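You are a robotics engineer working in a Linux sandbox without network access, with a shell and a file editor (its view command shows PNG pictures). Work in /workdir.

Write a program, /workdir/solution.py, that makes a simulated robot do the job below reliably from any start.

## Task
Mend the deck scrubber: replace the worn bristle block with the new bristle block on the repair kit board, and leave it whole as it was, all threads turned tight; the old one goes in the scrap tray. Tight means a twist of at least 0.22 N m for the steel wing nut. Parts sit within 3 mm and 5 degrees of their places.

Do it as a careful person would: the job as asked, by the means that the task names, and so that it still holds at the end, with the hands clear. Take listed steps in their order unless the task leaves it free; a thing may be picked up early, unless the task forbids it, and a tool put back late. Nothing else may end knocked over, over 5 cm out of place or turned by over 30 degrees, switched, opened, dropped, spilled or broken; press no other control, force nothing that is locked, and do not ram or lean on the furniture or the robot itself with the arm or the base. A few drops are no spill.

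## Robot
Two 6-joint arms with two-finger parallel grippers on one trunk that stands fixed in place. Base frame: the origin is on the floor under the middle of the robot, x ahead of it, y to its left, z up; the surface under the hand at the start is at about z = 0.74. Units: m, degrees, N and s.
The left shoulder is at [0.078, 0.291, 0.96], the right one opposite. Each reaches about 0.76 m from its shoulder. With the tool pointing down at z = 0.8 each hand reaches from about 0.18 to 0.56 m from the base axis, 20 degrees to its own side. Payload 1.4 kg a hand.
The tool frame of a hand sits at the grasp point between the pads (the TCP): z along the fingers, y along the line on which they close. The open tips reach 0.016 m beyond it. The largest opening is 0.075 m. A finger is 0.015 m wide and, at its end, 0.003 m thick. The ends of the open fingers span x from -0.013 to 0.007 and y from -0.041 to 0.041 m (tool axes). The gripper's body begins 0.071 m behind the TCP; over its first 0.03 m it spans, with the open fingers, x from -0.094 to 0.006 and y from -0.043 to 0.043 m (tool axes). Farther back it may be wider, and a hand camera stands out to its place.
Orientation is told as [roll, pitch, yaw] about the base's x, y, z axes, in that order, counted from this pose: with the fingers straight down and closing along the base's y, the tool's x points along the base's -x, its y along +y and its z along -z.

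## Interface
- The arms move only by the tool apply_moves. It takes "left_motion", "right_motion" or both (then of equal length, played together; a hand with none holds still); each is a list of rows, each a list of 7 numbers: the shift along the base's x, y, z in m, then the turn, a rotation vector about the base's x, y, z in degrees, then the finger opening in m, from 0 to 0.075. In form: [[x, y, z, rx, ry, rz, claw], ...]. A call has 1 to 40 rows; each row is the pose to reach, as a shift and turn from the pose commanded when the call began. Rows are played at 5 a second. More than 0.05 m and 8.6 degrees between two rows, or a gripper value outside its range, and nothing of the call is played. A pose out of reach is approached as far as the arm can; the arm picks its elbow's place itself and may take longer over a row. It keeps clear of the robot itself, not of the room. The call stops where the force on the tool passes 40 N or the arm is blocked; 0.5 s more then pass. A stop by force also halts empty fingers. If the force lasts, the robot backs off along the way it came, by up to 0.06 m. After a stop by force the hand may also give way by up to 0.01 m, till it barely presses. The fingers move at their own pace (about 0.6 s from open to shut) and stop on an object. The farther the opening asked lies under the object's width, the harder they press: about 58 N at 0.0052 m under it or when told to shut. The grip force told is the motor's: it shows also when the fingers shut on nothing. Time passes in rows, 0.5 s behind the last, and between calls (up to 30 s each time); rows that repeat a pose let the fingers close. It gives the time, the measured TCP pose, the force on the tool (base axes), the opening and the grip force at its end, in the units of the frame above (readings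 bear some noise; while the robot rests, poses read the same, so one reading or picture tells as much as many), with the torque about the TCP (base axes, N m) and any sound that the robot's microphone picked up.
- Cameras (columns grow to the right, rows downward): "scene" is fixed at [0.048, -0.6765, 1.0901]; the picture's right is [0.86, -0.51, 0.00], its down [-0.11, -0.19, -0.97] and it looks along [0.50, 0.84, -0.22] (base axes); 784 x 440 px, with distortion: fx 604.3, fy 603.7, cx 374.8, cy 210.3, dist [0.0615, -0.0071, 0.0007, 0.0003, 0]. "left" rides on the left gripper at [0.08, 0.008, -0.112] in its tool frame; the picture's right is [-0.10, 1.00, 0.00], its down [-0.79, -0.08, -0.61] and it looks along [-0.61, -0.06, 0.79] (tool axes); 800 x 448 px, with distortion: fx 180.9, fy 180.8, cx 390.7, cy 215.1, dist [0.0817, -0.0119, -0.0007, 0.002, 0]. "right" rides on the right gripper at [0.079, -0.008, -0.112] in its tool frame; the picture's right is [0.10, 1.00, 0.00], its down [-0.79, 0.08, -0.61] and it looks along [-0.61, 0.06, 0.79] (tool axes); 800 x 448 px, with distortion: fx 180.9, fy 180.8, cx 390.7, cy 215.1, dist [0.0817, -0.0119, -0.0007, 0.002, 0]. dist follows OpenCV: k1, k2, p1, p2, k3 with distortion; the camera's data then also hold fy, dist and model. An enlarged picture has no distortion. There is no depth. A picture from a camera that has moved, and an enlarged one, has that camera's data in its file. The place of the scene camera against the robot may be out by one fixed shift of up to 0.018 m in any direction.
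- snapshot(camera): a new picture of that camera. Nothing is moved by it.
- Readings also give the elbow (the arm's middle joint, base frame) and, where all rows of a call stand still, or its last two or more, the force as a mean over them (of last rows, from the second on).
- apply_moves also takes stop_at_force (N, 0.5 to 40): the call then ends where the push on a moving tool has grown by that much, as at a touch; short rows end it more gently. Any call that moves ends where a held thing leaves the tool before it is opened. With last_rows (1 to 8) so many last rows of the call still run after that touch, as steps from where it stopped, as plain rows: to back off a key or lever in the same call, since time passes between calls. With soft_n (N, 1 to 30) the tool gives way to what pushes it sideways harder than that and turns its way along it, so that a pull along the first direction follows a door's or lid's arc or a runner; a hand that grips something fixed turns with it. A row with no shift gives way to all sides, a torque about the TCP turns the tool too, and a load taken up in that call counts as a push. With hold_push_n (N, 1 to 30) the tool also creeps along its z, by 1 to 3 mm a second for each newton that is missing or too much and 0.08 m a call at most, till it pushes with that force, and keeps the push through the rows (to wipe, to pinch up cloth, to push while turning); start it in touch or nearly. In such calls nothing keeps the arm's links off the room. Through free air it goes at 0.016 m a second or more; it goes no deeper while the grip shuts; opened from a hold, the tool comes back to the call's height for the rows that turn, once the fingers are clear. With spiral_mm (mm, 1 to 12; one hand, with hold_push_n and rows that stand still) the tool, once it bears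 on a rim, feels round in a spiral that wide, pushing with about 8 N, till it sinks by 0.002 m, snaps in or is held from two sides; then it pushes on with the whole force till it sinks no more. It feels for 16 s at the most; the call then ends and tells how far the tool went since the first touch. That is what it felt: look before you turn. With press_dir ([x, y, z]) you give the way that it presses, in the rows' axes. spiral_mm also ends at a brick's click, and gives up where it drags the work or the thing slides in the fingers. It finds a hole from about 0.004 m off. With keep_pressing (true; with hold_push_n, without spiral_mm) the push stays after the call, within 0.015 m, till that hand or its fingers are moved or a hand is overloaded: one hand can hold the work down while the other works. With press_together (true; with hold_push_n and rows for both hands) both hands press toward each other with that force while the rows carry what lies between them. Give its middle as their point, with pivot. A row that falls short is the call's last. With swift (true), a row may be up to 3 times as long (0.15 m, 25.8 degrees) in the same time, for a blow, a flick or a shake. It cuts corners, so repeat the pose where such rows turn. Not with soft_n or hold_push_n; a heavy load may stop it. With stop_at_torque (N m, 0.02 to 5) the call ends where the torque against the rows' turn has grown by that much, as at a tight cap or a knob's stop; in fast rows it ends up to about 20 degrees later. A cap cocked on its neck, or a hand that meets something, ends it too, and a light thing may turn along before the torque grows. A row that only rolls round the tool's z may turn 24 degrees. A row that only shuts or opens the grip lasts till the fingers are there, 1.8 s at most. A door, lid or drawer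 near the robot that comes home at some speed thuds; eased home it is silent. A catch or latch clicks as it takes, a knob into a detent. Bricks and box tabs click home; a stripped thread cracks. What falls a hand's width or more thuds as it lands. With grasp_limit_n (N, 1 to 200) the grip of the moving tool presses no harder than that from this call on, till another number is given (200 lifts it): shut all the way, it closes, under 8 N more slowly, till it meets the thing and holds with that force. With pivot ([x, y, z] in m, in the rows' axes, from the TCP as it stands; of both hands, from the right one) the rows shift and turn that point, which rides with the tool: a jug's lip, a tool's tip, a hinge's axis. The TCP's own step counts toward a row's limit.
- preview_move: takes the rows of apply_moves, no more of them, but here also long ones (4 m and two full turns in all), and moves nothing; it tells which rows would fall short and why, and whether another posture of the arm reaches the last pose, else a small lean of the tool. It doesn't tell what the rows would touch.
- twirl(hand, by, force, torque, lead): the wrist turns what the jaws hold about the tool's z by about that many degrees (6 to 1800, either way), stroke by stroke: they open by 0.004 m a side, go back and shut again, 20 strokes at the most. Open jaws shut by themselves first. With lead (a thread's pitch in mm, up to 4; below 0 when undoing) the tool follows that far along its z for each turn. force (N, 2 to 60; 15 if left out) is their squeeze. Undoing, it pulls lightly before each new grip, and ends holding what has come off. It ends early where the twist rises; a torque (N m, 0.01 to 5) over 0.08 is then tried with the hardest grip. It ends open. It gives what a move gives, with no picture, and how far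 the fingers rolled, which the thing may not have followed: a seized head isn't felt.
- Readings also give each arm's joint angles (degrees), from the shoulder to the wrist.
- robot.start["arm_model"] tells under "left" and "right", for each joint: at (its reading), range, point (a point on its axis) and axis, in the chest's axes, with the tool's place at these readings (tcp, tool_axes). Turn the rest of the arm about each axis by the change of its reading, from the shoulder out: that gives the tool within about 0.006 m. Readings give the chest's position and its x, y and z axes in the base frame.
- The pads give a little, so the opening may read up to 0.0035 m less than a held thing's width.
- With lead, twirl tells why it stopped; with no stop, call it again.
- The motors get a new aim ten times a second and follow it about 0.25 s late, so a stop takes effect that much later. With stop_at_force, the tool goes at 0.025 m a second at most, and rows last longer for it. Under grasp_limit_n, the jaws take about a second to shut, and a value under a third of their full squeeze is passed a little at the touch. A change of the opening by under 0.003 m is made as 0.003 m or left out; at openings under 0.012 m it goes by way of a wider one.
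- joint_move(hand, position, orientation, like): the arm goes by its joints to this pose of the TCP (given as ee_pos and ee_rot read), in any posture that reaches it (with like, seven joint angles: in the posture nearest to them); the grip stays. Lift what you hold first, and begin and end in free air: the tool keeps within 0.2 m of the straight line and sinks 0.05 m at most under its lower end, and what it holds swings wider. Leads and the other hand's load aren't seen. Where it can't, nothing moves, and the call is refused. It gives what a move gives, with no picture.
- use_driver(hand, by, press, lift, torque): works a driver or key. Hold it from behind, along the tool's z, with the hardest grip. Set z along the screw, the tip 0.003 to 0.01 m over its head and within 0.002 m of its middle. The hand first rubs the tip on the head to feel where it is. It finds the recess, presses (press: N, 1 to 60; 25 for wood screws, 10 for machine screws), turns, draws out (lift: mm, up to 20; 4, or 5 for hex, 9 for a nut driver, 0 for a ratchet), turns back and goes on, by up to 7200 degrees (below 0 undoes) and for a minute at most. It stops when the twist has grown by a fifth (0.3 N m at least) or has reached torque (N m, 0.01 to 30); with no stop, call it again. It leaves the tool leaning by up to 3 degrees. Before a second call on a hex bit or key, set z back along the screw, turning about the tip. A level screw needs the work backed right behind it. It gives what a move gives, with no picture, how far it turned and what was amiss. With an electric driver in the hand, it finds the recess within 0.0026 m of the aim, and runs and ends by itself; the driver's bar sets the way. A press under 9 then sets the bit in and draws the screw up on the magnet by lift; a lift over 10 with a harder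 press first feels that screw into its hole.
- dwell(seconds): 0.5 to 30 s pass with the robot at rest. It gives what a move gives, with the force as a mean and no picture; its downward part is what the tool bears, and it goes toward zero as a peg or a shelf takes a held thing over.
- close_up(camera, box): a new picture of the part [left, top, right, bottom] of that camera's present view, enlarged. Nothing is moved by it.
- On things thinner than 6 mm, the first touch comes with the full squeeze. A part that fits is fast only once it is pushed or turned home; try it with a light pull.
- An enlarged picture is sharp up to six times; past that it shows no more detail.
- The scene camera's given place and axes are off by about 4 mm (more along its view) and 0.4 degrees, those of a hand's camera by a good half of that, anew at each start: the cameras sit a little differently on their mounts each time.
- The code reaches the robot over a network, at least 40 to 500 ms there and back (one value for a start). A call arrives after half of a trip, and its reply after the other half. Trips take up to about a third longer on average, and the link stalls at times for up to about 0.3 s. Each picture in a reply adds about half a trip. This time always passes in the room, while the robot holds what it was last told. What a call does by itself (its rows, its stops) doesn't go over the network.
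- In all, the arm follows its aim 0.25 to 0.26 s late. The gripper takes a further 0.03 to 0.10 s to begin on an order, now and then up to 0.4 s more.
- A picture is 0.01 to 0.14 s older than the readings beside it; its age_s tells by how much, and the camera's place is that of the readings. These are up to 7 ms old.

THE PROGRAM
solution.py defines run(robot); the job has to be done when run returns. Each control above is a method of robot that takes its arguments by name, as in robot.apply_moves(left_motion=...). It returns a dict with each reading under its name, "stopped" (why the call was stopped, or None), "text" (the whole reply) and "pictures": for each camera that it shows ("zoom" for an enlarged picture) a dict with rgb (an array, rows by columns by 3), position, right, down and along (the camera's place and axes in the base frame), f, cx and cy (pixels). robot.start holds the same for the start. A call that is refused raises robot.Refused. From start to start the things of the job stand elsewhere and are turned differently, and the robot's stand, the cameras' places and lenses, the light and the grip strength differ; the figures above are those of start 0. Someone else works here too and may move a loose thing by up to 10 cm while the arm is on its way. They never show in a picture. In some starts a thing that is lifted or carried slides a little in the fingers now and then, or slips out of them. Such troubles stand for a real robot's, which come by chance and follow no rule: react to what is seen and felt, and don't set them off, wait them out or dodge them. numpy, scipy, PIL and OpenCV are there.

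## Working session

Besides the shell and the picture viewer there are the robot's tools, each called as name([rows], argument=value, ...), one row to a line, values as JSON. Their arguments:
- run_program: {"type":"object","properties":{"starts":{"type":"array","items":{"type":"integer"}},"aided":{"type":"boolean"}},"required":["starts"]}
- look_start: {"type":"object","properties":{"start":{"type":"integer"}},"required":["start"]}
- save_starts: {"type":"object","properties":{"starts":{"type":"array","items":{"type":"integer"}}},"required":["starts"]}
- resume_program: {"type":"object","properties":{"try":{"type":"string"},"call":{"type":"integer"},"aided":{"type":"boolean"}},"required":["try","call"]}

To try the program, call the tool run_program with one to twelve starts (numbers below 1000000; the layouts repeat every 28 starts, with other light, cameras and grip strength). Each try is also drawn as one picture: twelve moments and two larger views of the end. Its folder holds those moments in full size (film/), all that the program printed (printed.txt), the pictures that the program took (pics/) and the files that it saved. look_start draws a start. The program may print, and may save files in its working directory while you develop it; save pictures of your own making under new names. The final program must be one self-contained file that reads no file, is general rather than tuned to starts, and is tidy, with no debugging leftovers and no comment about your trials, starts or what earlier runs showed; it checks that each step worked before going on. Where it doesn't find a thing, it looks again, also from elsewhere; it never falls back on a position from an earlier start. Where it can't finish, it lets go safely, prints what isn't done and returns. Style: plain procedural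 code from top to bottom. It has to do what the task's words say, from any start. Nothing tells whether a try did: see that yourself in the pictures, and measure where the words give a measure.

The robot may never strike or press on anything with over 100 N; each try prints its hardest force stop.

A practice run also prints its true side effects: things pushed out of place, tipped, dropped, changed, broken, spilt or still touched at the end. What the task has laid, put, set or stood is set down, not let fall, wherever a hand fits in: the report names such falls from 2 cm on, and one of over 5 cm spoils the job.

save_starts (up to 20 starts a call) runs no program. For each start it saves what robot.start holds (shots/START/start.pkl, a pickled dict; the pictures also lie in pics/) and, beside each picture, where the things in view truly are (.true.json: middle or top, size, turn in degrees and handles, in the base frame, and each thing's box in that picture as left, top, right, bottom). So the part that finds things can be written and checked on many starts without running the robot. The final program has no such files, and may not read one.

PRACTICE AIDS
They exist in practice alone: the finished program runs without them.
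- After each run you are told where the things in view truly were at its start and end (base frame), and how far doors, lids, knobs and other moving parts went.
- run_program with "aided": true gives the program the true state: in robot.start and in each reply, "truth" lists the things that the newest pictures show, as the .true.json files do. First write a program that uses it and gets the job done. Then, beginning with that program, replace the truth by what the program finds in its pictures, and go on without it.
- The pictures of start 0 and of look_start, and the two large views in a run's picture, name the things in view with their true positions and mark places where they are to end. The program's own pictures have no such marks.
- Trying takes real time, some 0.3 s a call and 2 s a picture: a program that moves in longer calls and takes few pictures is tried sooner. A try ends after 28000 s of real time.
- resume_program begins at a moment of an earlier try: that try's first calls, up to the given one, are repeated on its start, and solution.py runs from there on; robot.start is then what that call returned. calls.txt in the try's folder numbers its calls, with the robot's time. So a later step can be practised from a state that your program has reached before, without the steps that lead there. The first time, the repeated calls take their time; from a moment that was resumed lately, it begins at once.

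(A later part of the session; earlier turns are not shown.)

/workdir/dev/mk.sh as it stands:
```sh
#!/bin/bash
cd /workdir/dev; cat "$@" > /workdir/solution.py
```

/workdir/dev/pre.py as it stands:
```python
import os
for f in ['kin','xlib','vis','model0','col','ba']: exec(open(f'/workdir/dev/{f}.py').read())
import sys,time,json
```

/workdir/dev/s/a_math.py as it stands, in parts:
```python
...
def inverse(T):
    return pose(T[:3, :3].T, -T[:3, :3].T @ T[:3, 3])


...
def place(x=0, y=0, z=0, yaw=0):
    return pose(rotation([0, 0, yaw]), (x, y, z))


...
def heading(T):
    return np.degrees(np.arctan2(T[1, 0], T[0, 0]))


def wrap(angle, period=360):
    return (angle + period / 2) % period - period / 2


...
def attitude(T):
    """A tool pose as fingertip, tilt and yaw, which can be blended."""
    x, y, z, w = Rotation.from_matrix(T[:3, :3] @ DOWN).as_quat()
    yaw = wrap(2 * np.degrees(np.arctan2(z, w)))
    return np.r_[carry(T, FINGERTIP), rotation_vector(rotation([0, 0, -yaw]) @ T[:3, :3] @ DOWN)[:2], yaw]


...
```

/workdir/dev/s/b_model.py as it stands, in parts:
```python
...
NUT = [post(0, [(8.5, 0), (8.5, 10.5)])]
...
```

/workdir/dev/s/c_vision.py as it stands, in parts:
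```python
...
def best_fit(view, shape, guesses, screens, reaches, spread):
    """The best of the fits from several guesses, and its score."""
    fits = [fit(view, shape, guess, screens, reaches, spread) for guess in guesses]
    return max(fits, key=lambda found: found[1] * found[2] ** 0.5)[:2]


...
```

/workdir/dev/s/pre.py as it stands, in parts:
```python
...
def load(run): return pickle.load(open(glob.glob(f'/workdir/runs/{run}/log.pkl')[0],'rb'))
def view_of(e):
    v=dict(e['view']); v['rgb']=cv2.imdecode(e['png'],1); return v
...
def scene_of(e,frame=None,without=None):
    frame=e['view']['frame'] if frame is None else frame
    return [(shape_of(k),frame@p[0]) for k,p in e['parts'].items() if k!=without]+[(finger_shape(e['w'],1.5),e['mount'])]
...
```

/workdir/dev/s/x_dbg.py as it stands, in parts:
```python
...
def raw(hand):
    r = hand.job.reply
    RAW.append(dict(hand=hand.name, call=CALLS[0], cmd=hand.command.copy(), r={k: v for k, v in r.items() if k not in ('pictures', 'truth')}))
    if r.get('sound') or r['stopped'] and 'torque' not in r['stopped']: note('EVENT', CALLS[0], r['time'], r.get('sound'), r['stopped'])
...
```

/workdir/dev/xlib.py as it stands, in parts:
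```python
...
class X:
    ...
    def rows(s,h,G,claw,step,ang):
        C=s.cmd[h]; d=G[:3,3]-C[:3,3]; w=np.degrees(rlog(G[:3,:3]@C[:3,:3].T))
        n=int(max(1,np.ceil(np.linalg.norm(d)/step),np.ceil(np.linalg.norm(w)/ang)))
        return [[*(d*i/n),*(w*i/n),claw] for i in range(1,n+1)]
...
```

```bash
cd /workdir/dev/s; python3 - <<'E'
exec(open('pre.py').read())
R=pickle.load(open(f'/workdir/runs/034_start6/raw.pkl','rb'))
for e in R:
    if 24<=e['call']<=36: print(e['call'], e['r']['time'], e['cmd'][:3,3], attitude(e['cmd'])[3:], e['r']['left_ee_pos'], e['r']['left_ee_rot'], e['r']['left_joint angles'], e['r']['left_gripper_width'], e['r']['stopped'])
    if e['call']==33: print(e['r']['text'][-600:])
E
cd /workdir/runs; grep -h '^stroke\|TIGHT' 034_start8/notes.txt | cut -c1-260; grep -h '^stroke' 034_start6/notes.txt 034_start4/notes.txt | cut -c1-200 | grep -v '82:8[012]/0.[01][0-9]/[23].[0-9]$'
```

```text
24 40.7 [478.63  66.65 800.62] [ -1.08  -8.38 -93.48] [0.4788, 0.0665, 0.8031] [-1.1, -8.1, -93.3] [31.1, 57.2, 0.0, 59.2, 60.7, 82.3, -62.1] 0.0133 None
25 42.4 [478.63  66.65 800.62] [ -1.08  -8.38 -93.48] [0.4794, 0.0674, 0.8024] [-0.9, -7.8, -93.3] [31.1, 57.3, 0.0, 59.3, 60.7, 82.7, -62.1] 0.0031 None
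26 45.5 [469.67  35.33 801.92] [ 2.05 -5.3  78.28] [0.467, 0.0652, 0.8034] [-1.2, -6.7, -48.5] [30.5, 56.8, 0.0, 60.0, 57.2, 86.8, -17.9] 0.0031 stopped in row 10 (left hand): the torque grew by the amount asked; the commanded pose is now the measured one
27 46.6 [465.98  63.7  803.15] [ -1.34  -6.56 -46.08] [0.4669, 0.0653, 0.8034] [-1.2, -6.6, -47.2] [30.5, 56.8, 0.0, 60.1, 57.1, 87.0, -16.6] 0.0031 None
28 47.6 [465.41  63.27 803.18] [ -1.32  -6.48 -43.58] [0.4666, 0.0641, 0.8035] [-1.2, -6.4, -45.6] [30.5, 57.1, 0.0, 59.5, 57.5, 87.2, -15.0] 0.0031 None
29 48.8 [464.86  62.83 803.22] [ -1.3   -6.4  -41.09] [0.4663, 0.065, 0.8034] [-1.1, -6.3, -43.3] [30.4, 57.1, 0.0, 59.5, 57.5, 87.5, -12.9] 0.0034 None
30 49.8 [464.33  62.36 803.25] [ -1.27  -6.32 -38.59] [0.4656, 0.0639, 0.8034] [-1.0, -6.2, -41.3] [30.4, 57.0, 0.0, 59.6, 57.4, 87.8, -10.8] 0.0037 None
31 50.9 [463.82  61.86 803.29] [ -1.24  -6.24 -36.09] [0.4653, 0.0637, 0.8034] [-0.9, -6.0, -39.1] [30.4, 57.2, 0.0, 59.3, 57.6, 88.2, -8.6] 0.004 None
32 51.9 [463.33  61.35 803.32] [ -1.21  -6.16 -33.59] [0.4647, 0.0632, 0.8035] [-0.8, -6.0, -36.6] [30.4, 57.2, 0.0, 59.4, 57.5, 88.5, -6.2] 0.0043 None
33 53.6 [463.33  61.35 803.32] [ -1.21  -6.16 -33.59] [0.4646, 0.0631, 0.8038] [-1.3, -6.1, -37.3] [30.3, 57.1, 0.0, 59.5, 57.5, 88.0, -6.9] 0.013 None
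s the arm can: row 1 (row 1: the arm can't take that pose from this posture; short by 0.0 m and 4.0 degrees)
right_ee_pos: [0.2971, -0.3247, 0.972]
right_ee_rot: [2.4, -9.6, -1.7]
right_ft_force: [0.7, 0.0, 0.2]
right_mean force: [0.5, -0.03, 0.36]
right_moment: [-0.03, 0.01, -0.01]
right_gripper_width: 0.075
right_finger_force: 0.1
right_joint angles: [-7.3, -6.4, 0.0, 111.6, 65.5, 86.7, -5.4]
right_elbow: [0.0512, -0.2991, 1.222]
left joints allow a turn about the tool's z of: [110.0, -130.0]
chest position: [0.0001, -0.0, 0.96]
chest axes: [[1.0, 0.0, 0.0], [0.0, 1.0, 0.0], [0.0, 0.0, 1.0]]
34 55.0 [464.62  63.08 827.77] [ -1.3   -6.1  -37.37] [0.4631, 0.0611, 0.8239] [-1.2, -6.0, -37.0] [30.6, 56.0, 0.0, 56.8, 61.3, 88.1, -6.4] 0.013 None
35 56.9 [470.78  57.74 815.52] [  1.92 -39.11 -37.2 ] [0.469, 0.0559, 0.8136] [2.2, -38.7, -37.3] [30.6, 32.3, 0.0, 109.3, -0.3, 88.0, -5.2] 0.022 None
stroke STALL wing_grip from -89.5 turned 0.5 level 28.53 t 41.6 -45:-45/0.20/3.0 -42:-43/0.36/3.3 -40:-42/0.46/3.3 -37:-40/0.57/3.3 -35:-37/0.59/3.7 -32:-35/0.70/4.1
stroke hub_grip from -47.31 turned 42.69 level 28.51 t 64.7 -23:-23/0.20/15.5 -21:-23/0.43/15.5 -18:-21/0.69/15.9 -16:-19/0.98/15.9 -13:-17/1.18/16.3 -11:-12/0.34/15.9 18:17/0.07/15.5
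stroke STALL wing_grip from -6.09 turned 83.91 level 28.6 t 81.8 40:40/0.23/3.0 43:41/0.37/3.0 45:43/0.52/3.0 48:45/0.55/3.3 50:47/0.56/3.7 53:50/0.57/4.1
stroke wing_grip from 37.07 turned 127.07 level 28.45 t 98.8 41:41/-0.06/3.0 43:43/0.10/3.0 46:45/0.07/3.0 48:47/0.12/3.0 82:81/0.06/3.0
stroke wing_grip from -98.55 turned 171.45 level 28.86 t 125.1 -43:-43/0.21/3.0 -41:-42/0.40/3.0 -38:-41/0.44/3.0 -36:-38/0.51/3.3 -33:-36/0.54/3.3 -31:-33/0.31/3.3 -28:-28/0.09/3.0 82:82/0.09/3.0
stroke wing_grip from -97.45 turned 352.55 level 29.5 t 149.3 -43:-43/0.15/3.0 -40:-41/0.37/3.0 -38:-40/0.46/3.0 -35:-36/0.17/3.0 82:83/0.06/3.0
stroke wing_grip from -97.7 turned 532.3 level 30.27 t 173.5 -43:-43/0.13/3.0 -40:-41/0.31/3.0 -38:-38/0.15/3.0 -35:-35/0.11/3.0 82:82/0.12/3.0
stroke wing_grip from -98.2 turned 711.8 level 30.95 t 194.8 82:81/0.07/3.0
stroke wing_grip from -99.2 turned 890.8 level 31.6 t 215.2 82:81/0.09/3.0
stroke wing_grip from -99.06 turned 1070.94 level 32.24 t 235.7 82:81/0.07/3.0
stroke wing_grip from -98.75 turned 1251.25 level 32.83 t 256.1 82:81/0.09/3.0
stroke wing_grip from -99.16 turned 1430.84 level 33.34 t 276.4 82:81/0.08/3.0
stroke wing_grip from -99.38 turned 1610.62 level 33.98 t 296.9 82:81/0.07/3.0
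stroke wing_grip from -99.36 turned 1790.64 level 34.69 t 317.4 82:81/0.10/3.0
stroke wing_grip from -98.87 turned 1971.13 level 35.38 t 337.8 82:81/0.08/3.0
stroke wing_grip from -98.95 turned 2151.05 level 35.5 t 358.1 82:81/0.06/3.0
stroke wing_grip from 89.34 turned 0.39 level 35.5 t 622.5 -98:-97/0.05/3.0
stroke wing_grip from 83.16 turned -185.78 level 34.7 t 643.3 -98:-98/0.08/3.0
stroke wing_grip from 82.76 turned -366.19 level 33.9 t 664.4 -98:-97/0.08/3.0
stroke wing_grip from 82.93 turned -546.02 level 33.19 t 685.3 -98:-97/0.09/3.0
stroke wing_grip from 82.41 turned -726.54 level 32.45 t 706.0 -98:-97/0.08/3.0
stroke wing_grip from 82.19 turned -906.75 level 31.71 t 727.2 -98:-98/0.05/3.0
stroke wing_grip from 82.0 turned -1086.94 level 30.96 t 748.0 -98:-97/0.05/3.0
stroke wing_grip from 82.03 turned -1266.92 level 30.21 t 768.7 -98:-98/0.11/3.0
stroke wing_grip from 82.24 turned -1446.7 level 29.47 t 789.6 -98:-97/0.02/3.0
stroke wing_grip from 82.95 turned -1625.99 level 28.78 t 810.5 -98:-97/0.05/3.0
stroke wing_grip from 82.45 turned -1806.49 level 28.45 t 834.6 42:42/-0.04/3.0 40:40/0.07/3.0 37:38/0.11/3.0 35:36/0.08/3.0 -98:-97/0.08/3.0
stroke wing_grip from 82.72 turned -1986.22 level 28.45 t 855.0 -98:-96/0.12/3.0
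stroke STALL wing_grip from 84.38 turned -2164.56 level 28.45 t 879.6 56:56/0.11/3.0 53:55/0.40/3.0 51:53/0.39/3.0 48:50/0.43/3.0 46:48/0.39/3.0 43:46/0.51/3.3 41:43/0.48/3.3 38:41/0.58/3.3 36:39/0.49/3.7 33:36/0.47/4.1
stroke STALL wing_grip from 84.38 turned -2164.56 level 28.45 t 887.0 36:37/-0.29/4.1 38:40/-0.42/3.3 41:42/-0.30/3.0 43:44/-0.22/3.0 46:45/0.03/3.0 48:47/0.15/3.0 51:48/0.32/3.0 53:50/0.50/3.0
stroke STALL wing_grip from 84.38 turned -2164.56 level 28.45 t 894.4 51:49/-0.28/3.0 48:48/0.01/3.0 45:45/0.18/3.0 43:44/0.31/3.0 40:42/0.41/3.0 38:40/0.54/3.3 35:38/0.51/3.7 33:35/0.51/4.1
TIGHT angle 35.14 turned -2213.81 level 28.45
stroke STALL wing_grip from -89.77 turned 0.23 level 28.48 t 51.9 -45:-45/0.16/3.1 -42:-44/0.37/3.1 -40:-42/0.52/3.1 -37:-40/0.57/3.4 -35:-38/0.66/3.7 -32:-35/0.61/4.0 -30:-33/0.65/4.3
stroke hub_grip from -47.6 turned 42.4 level 28.48 t 76.2 -23:-23/0.21/15.8 -21:-23/0.46/15.8 -18:-21/0.57/15.8 -16:-19/0.95/15.8 -13:-15/0.32/15.8 17:17/0.07/15.8
stroke STALL wing_grip from -6.3 turned 83.7 level 28.52 t 95.4 40:40/0.17/2.8 43:41/0.39/2.8 45:43/0.50/3.1 48:45/0.61/3.1 50:47/0.59/3.4 53:50/0.75/4.0
stroke wing_grip from -97.46 turned 352.54 level 29.59 t 162.2 -43:-43/0.11/2.8 -40:-41/0.42/2.8 -38:-38/0.12/2.8 -35:-35/0.05/2.8 82:83/0.08/2.8
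stroke STALL wing_grip from -89.91 turned 0.09 level 28.45 t 41.0 -45:-45/0.25/2.9 -43:-44/0.42/2.9 -40:-42/0.53/2.9 -38:-40/0.63/3.4 -35:-38/0.63/3.6 -33:-36/0.62/4.1
stroke hub_grip from -48.33 turned 41.67 level 28.45 t 63.7 -25:-25/0.17/15.6 -22:-24/0.42/15.6 -20:-22/0.65/15.8 -17:-21/0.83/15.8 -15:-19/1.08/16.1 -12:-14/0.36/15.8 17:16/0.12/15.6
stroke STALL wing_grip from -96.0 turned 174.0 level 29.06 t 102.2 -43:-43/0.22/2.9 -41:-43/0.38/2.9 -38:-41/0.54/3.1 -36:-38/0.49/3.4 -33:-36/0.53/3.6 -31:-34/0.49/4.1
stroke hub_grip from -46.47 turned 223.53 level 29.25 t 124.5 -21:-21/0.22/15.6 -19:-20/0.36/15.6 -16:-19/0.63/15.6 -14:-15/0.22/15.6 19:18/0.07/15.6
```

```bash
cd /workdir/dev/s; cat > t7.py <<'E'
exec(open('pre.py').read())
import time
for run in sys.argv[1:]:
    L=load(run); rows=[]
    for i,e in enumerate(L):
        if e['tag']!='wing nut' or e['load'] or e['parts']['wing nut'][0][2,3]<25: continue
        v=view_of(e); T0=e['parts']['wing nut'][0]; base=place(z=T0[2,3]-0.5,yaw=heading(T0)); sc=scene_of(e,without='wing nut')
        t=time.time()
        T,s=best_fit(v,NUT,[v['frame']@base@place(yaw=a) for a in range(0,180,12)],sc,(6,4,3,2),(1.5,1.5,2,0.1,0.1,10))
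        T,s=best_fit(v,NUT,[T@place(x,y,0,a) for x,y,a in ((0,0,0),(0,1.5,0),(0,-1.5,0),(0,0,7),(0,0,-7),(1.5,0,0),(-1.5,0,0))],sc,(4,3,2,2),(1.5,1.5,2,0.1,0.1,10))
        T=inverse(v['frame'])@T
        rows.append('%d: old %s %.0f %.2f new %s %.0f %.2f'%(i,T0[:3,3],wrap(heading(T0),180),e['score'],T[:3,3],wrap(heading(T),180),s))
    print(run,time.time()-t); print('\n'.join(rows[::2]))
E
python3 t7.py 034_start2 034_start4 034_start7
```

```text
034_start2 0.491229772567749
3: old [ 0.09 -0.01 29.04] 0 0.73 new [ 0.11  0.72 30.11] 0 0.76
7: old [-0.06 -0.14 28.91] 42 0.64 new [ 0.45 -0.54 28.62] 42 0.65
11: old [-0.   -0.35 29.13] 83 0.63 new [-0.07 -0.41 29.24] 83 0.67
15: old [ 0.95 -0.24 30.33] -6 0.51 new [ 1.35 -0.17 30.43] -6 0.64
19: old [ 0.37 -0.15 32.09] -2 0.38 new [ 1.9  -0.17 32.29] -7 0.65
23: old [ 0.56 -0.06 31.41] -1 0.41 new [ 1.83  0.39 32.81] -7 0.60
27: old [ 0.45 -0.03 31.53] -1 0.41 new [ 1.37 -0.55 32.06] -6 0.57
31: old [ 0.38 -0.07 32.64] -2 0.43 new [ 1.4  -0.51 32.01] -6 0.57
35: old [ 0.29 -0.03 32.03] -2 0.42 new [ 1.55 -1.07 31.83] -8 0.66
39: old [ 0.61 -0.02 32.4 ] -1 0.43 new [ 1.91  0.46 34.26] -7 0.56
43: old [ 0.45 -0.03 32.61] -1 0.47 new [ 1.43 -0.73 33.08] -6 0.62
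47: old [ 0.42 -0.03 32.84] -1 0.44 new [ 1.69  0.22 34.24] -7 0.59
034_start4 0.6654655933380127
3: old [ 0.07  0.02 29.05] 0 0.72 new [ 0.15 -0.46 28.43] 0 0.71
7: old [ 0.1   0.15 28.98] 42 0.64 new [-0.61  0.61 29.42] 42 0.66
11: old [ 0.05 -0.14 29.53] 83 0.63 new [ 0.5  -0.23 28.82] 83 0.64
15: old [-0.    0.   29.93] 42 0.63 new [-0.52  0.28 30.17] 42 0.64
19: old [ 0.   -0.14 29.86] 85 0.53 new [-0.55 -0.16 30.56] 85 0.58
23: old [ 0.66 -0.09 31.65] -5 0.61 new [ 0.82  0.22 32.07] -5 0.63
27: old [ 0.7  -0.11 32.5 ] -6 0.45 new [ 1.29 -0.35 32.17] -7 0.57
31: old [ 0.66 -0.04 34.06] -0 0.41 new [ 2.27  0.45 34.22] -8 0.58
35: old [ 0.22 -0.03 33.84] -0 0.45 new [ 1.47  0.34 33.44] -7 0.53
39: old [ 0.39 -0.02 34.51] -12 0.53 new [ 1.66  0.34 34.47] -8 0.55
43: old [ 0.4   0.01 34.86] -2 0.48 new [ 1.94  0.1  35.19] -9 0.53
47: old [ 0.82 -0.09 36.07] -6 0.49 new [ 1.64  0.8  36.74] -7 0.57
51: old [ 0.31 -0.04 37.15] -1 0.41 new [ 1.63  0.37 37.38] -8 0.62
55: old [ 0.48 -0.04 37.66] -2 0.41 new [ 1.81  0.01 37.45] -9 0.57
59: old [ 1.58 -0.76 35.52] -9 0.52 new [ 1.11  0.3  37.35] -8 0.54
034_start7 0.6018128395080566
3: old [ 0.14  0.03 29.09] 1 0.72 new [ 0.16  0.66 30.22] 0 0.74
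7: old [-0.17 -0.31 29.17] 42 0.65 new [ 0.36 -0.75 28.87] 42 0.66
11: old [ 0.03 -0.11 29.82] 84 0.63 new [ 0.81 -0.2  28.6 ] 84 0.64
15: old [-0.5  -0.81 30.09] 43 0.54 new [-0.68 -0.99 30.12] 43 0.63
19: old [-0.   -0.33 30.21] 86 0.62 new [-0.08 -0.36 30.35] 86 0.67
23: old [ 0.12 -0.06 31.63] -7 0.70 new [ 0.31  0.54 32.51] -7 0.69
27: old [-0.33  0.11 32.59] -9 0.73 new [-0.38  0.15 32.54] -9 0.74
31: old [-0.34  0.07 33.52] -9 0.68 new [-0.43  0.13 33.56] -9 0.69
35: old [-0.37  0.09 34.73] -9 0.63 new [-0.4   0.91 35.61] -9 0.69
39: old [-0.32  0.06 36.  ] -10 0.60 new [-0.39  0.84 36.86] -9 0.67
43: old [-0.22  0.3  35.51] -9 0.67 new [-0.19  0.68 36.07] -9 0.70
46: old [-0.32  1.92 40.11] -8 0.57 new [-0.61  0.34 37.96] -8 0.47
```

```bash
cd /workdir/dev/s; wc -l *.py; cat mk.sh; cat a_math.py b_model.py
```

```text
  136 a_math.py
   70 b_model.py
  198 c_vision.py
  186 d_arm.py
  131 e_find.py
  199 f1_nut.py
  159 f2_bar.py
  193 f3_blocks.py
   53 f9_run.py
    3 ov.py
   27 pre.py
   20 t1.py
    9 t2.py
   16 t3.py
   33 t4.py
   35 t5.py
   32 t6.py
   13 t7.py
   46 x_dbg.py
 1559 total
#!/bin/bash
# mk.sh [run tag] [extra files]
cd /workdir/dev/s; cat a_math.py b_model.py c_vision.py d_arm.py e_find.py f[0-9]_*.py x_dbg.py > /workdir/solution.py
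if [ -n "$1" ] && [ ! -f "$1" ]; then echo "RESUME = ('$1', '$2')" >> /workdir/solution.py; grep "CHECKPOINT $2 " /workdir/runs/$1/notes.txt; shift; shift; fi
for f in "$@"; do cat $f >> /workdir/solution.py; done
python3 -m py_compile /workdir/solution.py
from types import SimpleNamespace

import cv2
import numpy as np
from scipy.spatial import ConvexHull
from scipy.spatial.transform import Rotation


class Trouble(Exception):
    """A step did not work."""


# ---------------------------------------------------------------- poses

DOWN = np.diag([-1.0, 1.0, -1.0])
FINGERTIP, TIP_CORNER = (0, 0, 16), (6.3, 0, 16)


def rotation(vector):
    return Rotation.from_rotvec(vector, degrees=True).as_matrix()


def rotation_vector(matrix):
    return Rotation.from_matrix(matrix).as_rotvec(degrees=True)


def pose(matrix=np.eye(3), point=(0, 0, 0)):
    result = np.eye(4)
    result[:3, :3], result[:3, 3] = matrix, point
    return result


def inverse(T):
    return pose(T[:3, :3].T, -T[:3, :3].T @ T[:3, 3])


def carry(T, points):
    return np.asarray(points, float) @ T[:3, :3].T + T[:3, 3]


def place(x=0, y=0, z=0, yaw=0):
    return pose(rotation([0, 0, yaw]), (x, y, z))


def raised(T, height):
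    return place(z=height) @ T


def twist(six):
    return pose(rotation(six[3:]), six[:3])


def untwist(T):
    return np.r_[T[:3, 3], rotation_vector(T[:3, :3])]


def difference(A, B):
    """Shift and turn that lead from pose A to pose B, in the outer frame."""
    return np.r_[B[:3, 3] - A[:3, 3], rotation_vector(B[:3, :3] @ A[:3, :3].T)]


def moved(T, six):
    return pose(rotation(six[3:]) @ T[:3, :3], T[:3, 3] + six[:3])


def heading(T):
    return np.degrees(np.arctan2(T[1, 0], T[0, 0]))


def wrap(angle, period=360):
    return (angle + period / 2) % period - period / 2


def square(matrix):
    u, _, vt = np.linalg.svd(matrix)
    return u @ vt


def tool(point, yaw=0, lean=0, roll=0, at=FINGERTIP):
    """Tool pose with its point `at` on `point`; the fingers' fins face `yaw` and the tips lead by `lean`."""
    R = rotation([0, 0, yaw]) @ rotation([roll, 0, 0]) @ rotation([0, -lean, 0]) @ DOWN
    return pose(R, np.asarray(point, float) - R @ at)


def attitude(T):
    """A tool pose as fingertip, tilt and yaw, which can be blended."""
    x, y, z, w = Rotation.from_matrix(T[:3, :3] @ DOWN).as_quat()
    yaw = wrap(2 * np.degrees(np.arctan2(z, w)))
    return np.r_[carry(T, FINGERTIP), rotation_vector(rotation([0, 0, -yaw]) @ T[:3, :3] @ DOWN)[:2], yaw]


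def from_attitude(six):
    R = rotation([0, 0, six[5]]) @ rotation([*six[3:5], 0]) @ DOWN
    return pose(R, six[:3] - R @ FINGERTIP)


# ---------------------------------------------------------------- arm kinematics

JOINTS = [0, 1, 3, 4, 5, 6]


def arm_model(start, name):
    model = start['arm_model'][name]
    chest = pose(square(np.array(start['chest axes']).T), np.array(start['chest position']) * 1000)
    axes = np.array(model['axis'])[JOINTS] @ chest[:3, :3].T
    return SimpleNamespace(
        rest=np.array(model['at'])[JOINTS], limits=np.array(model['range'])[JOINTS],
        points=carry(chest, np.array(model['point'])[JOINTS] * 1000), axes=axes / np.linalg.norm(axes, axis=1)[:, None],
        tool=chest @ pose(square(np.array(model['tool_axes']).T), np.array(model['tcp']) * 1000))


def forward(arm, angles):
    """Tool pose at these joint angles, and its change per degree of each joint."""
    T, axes, points = np.eye(4), [], []
    for R, axis, point in zip(rotation(arm.axes * (angles - arm.rest)[:, None]), arm.axes, arm.points):
        axes.append(T[:3, :3] @ axis)
        points.append(carry(T, point))
        T = T @ pose(R, point - R @ point)
    T = T @ arm.tool
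    return T, np.vstack([np.radians(np.cross(axes, T[:3, 3] - points)).T, np.transpose(axes)])


def backward(arm, goal, angles, limits):
    """Joint angles within the limits for a tool pose, and by how much they miss it."""
    weight = np.array([1, 1, 1, 3, 3, 3])
    for _ in range(40):
        T, J = forward(arm, angles)
        miss = difference(T, goal) * weight
        if np.linalg.norm(miss) < 0.01:
            break
        J = J * weight[:, None]
        step = np.linalg.solve(J.T @ J + 0.003 * np.eye(6), J.T @ miss)
        angles = np.clip(angles + step * min(1, 20 / np.abs(step).max()), *limits.T)
    return angles, np.linalg.norm(miss)


# ---------------------------------------------------------------- shapes, as lists of convex solids

def solid(points, colour='', edges=True):
    points = np.asarray(points, float)
    hull = ConvexHull(points)
    normals = hull.equations[:, :3]
    found = [(*np.delete(corners, k), i, j) for i, corners in enumerate(hull.simplices)
             for k, j in enumerate(hull.neighbors[i]) if j > i and normals[i] @ normals[j] < 0.99999]
    a, b, i, j = np.transpose(found)
    return SimpleNamespace(
        points=points, planes=np.unique(hull.equations.round(5) + 0.0, axis=0), colour=colour, edges=edges,
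        a=points[a], b=points[b], left=normals[i], right=normals[j], sharp=(normals[i] * normals[j]).sum(1) < 0.85)


def prism(outline, bottom, top, colour='', edges=True):
    return solid([(x, y, z) for z in (bottom, top) for x, y in outline], colour, edges)


def cuboid(x0, x1, y0, y1, bottom, top, colour='', edges=True):
    return prism([(x0, y0), (x1, y0), (x1, y1), (x0, y1)], bottom, top, colour, edges)


def post(y, rings, colour=''):
    turns = np.arange(20) * np.pi / 10
    return solid([(r * np.cos(t), y + r * np.sin(t), z) for r, z in rings for t in turns], colour)


def mirrored(half, y=0):
    return [(x, y + side * width) for x, width in half for side in (-1, 1)]


def block_shape(colour, bristles, height):
    """Origin under the middle of the flange; x points to the end that goes in first."""
    tufts = [(x, y, z) for z, half in ((23.85, [(-19, 15.5), (38, 15.5)]), (height, [(-20.5, 17.5), (39.5, 17.5)]))
             for x, y in mirrored(half)]
    return [prism(mirrored([(-40, 21.5), (37, 21.5), (40, 18.5)]), 0, 5.6, colour),
            cuboid(-20.2, 38.9, -16.45, 16.45, 5.6, 23.85, colour), solid(tufts, bristles, False)]


def finger_shape(opening, margin=0.0):
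    """Both fingers in the tool frame: their ends alone, or with a margin the whole gripper as a screen."""
    end = [(6.3, 0.33, 15.6), (6.3, 1.4, 16.1), (6.3, 3, 15.6), (-5.7, 0.33, 15.6), (-5.7, 3, 15.6),
           (6.5, 2.1, -10), (6.5, 7.4, -10), (-32, 2.1, -10), (-32, 4.1, -10)]
    root = end[5:] + [(7, 4, -71), (7, 23, -55), (-95, 4, -71), (-75, 21, -55)]
    pad = np.array([(x, y, z) for x in (-1, 1) for y in (-1, 1) for z in (-1, 1)]) * margin
    pieces = [(np.array(piece)[:, None] + pad).reshape(-1, 3) for piece in ([end, root] if margin else [end])]
    return [solid((piece + (0, opening / 2, 0)) * (1, side, 1), 'dark', not margin) for piece in pieces for side in (-1, 1)]


PLATE_TOP, BAR_SEAT, BAR_THICK, STUD_TOP, PIN_Y = 11.8, 17.5, 10.95, 39.5, 113.0
SLOTS, SEATED_X, TRAY_FLOOR, TABLE_TOP = (-84, -28, 28, 84), 34.0, 4.0, -9.0
NUT_SEAT, BOARD_LEVEL = BAR_SEAT + BAR_THICK, 749.0

HOLDER = [cuboid(-35.9, 77.8, -122, 122, 0, PLATE_TOP), cuboid(74, 78.7, -122, 122, PLATE_TOP, 21.5),
          post(0, [(4, PLATE_TOP), (4, STUD_TOP - 1.5), (2.8, STUD_TOP)])]
HOLDER += [post(y, [(3, PLATE_TOP), (3, 31.6), (1.9, 33.7)]) for y in (-PIN_Y, PIN_Y)]
HOLDER += [prism(mirrored(half, y), bottom, top) for y in (-112, -56, 0, 56, 112) for half, bottom, top in (
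    ([(21.1, 7.6), (25, 9.7), (74, 9.7)], 18.7, 21.45), ([(14.1, 2.8), (18.3, 5.8), (74, 5.8)], PLATE_TOP, 18.7))]
BOARD = [cuboid(-91.1, 118.2, -310, 310, -9, 0, 'wood')]
BOARD += [cuboid(x, x + a, side * 123.65 + side * b, side * 131.2, 0, 5.9) for side in (-1, 1)
          for x, a, b in ((-45, 7.55, -23.85), (-45, 31.4, 0), (87.85, -7.55, -23.85), (87.85, -31.4, 0))]
BAR = [cuboid(-11, 11, -122, 122, 0, BAR_THICK, 'red')]
BAR += [post(y, [(r, BAR_THICK), (r, BAR_THICK + 0.02)], 'dark') for y, r in ((-PIN_Y, 4.5), (0, 5.2), (PIN_Y, 4.5))]
TRAY = [cuboid(-75, 75, -60, 60, 0, 28, 'orange', False)]
NUT = [post(0, [(8.5, 0), (8.5, 10.5)])]
NUT += [solid([(x, side * r, z) for x in (-1.9, 1.9) for r, z in ((7.5, 2.5), (7.5, 10.5), (12.7, 20.3), (17.5, 20.5), (19.5, 18), (18.2, 7))])
        for side in (-1, 1)]
NEW_BLOCK, WORN_BLOCK = block_shape('blue', 'gold', 53.5), block_shape('grey', 'black', 35.5)
```

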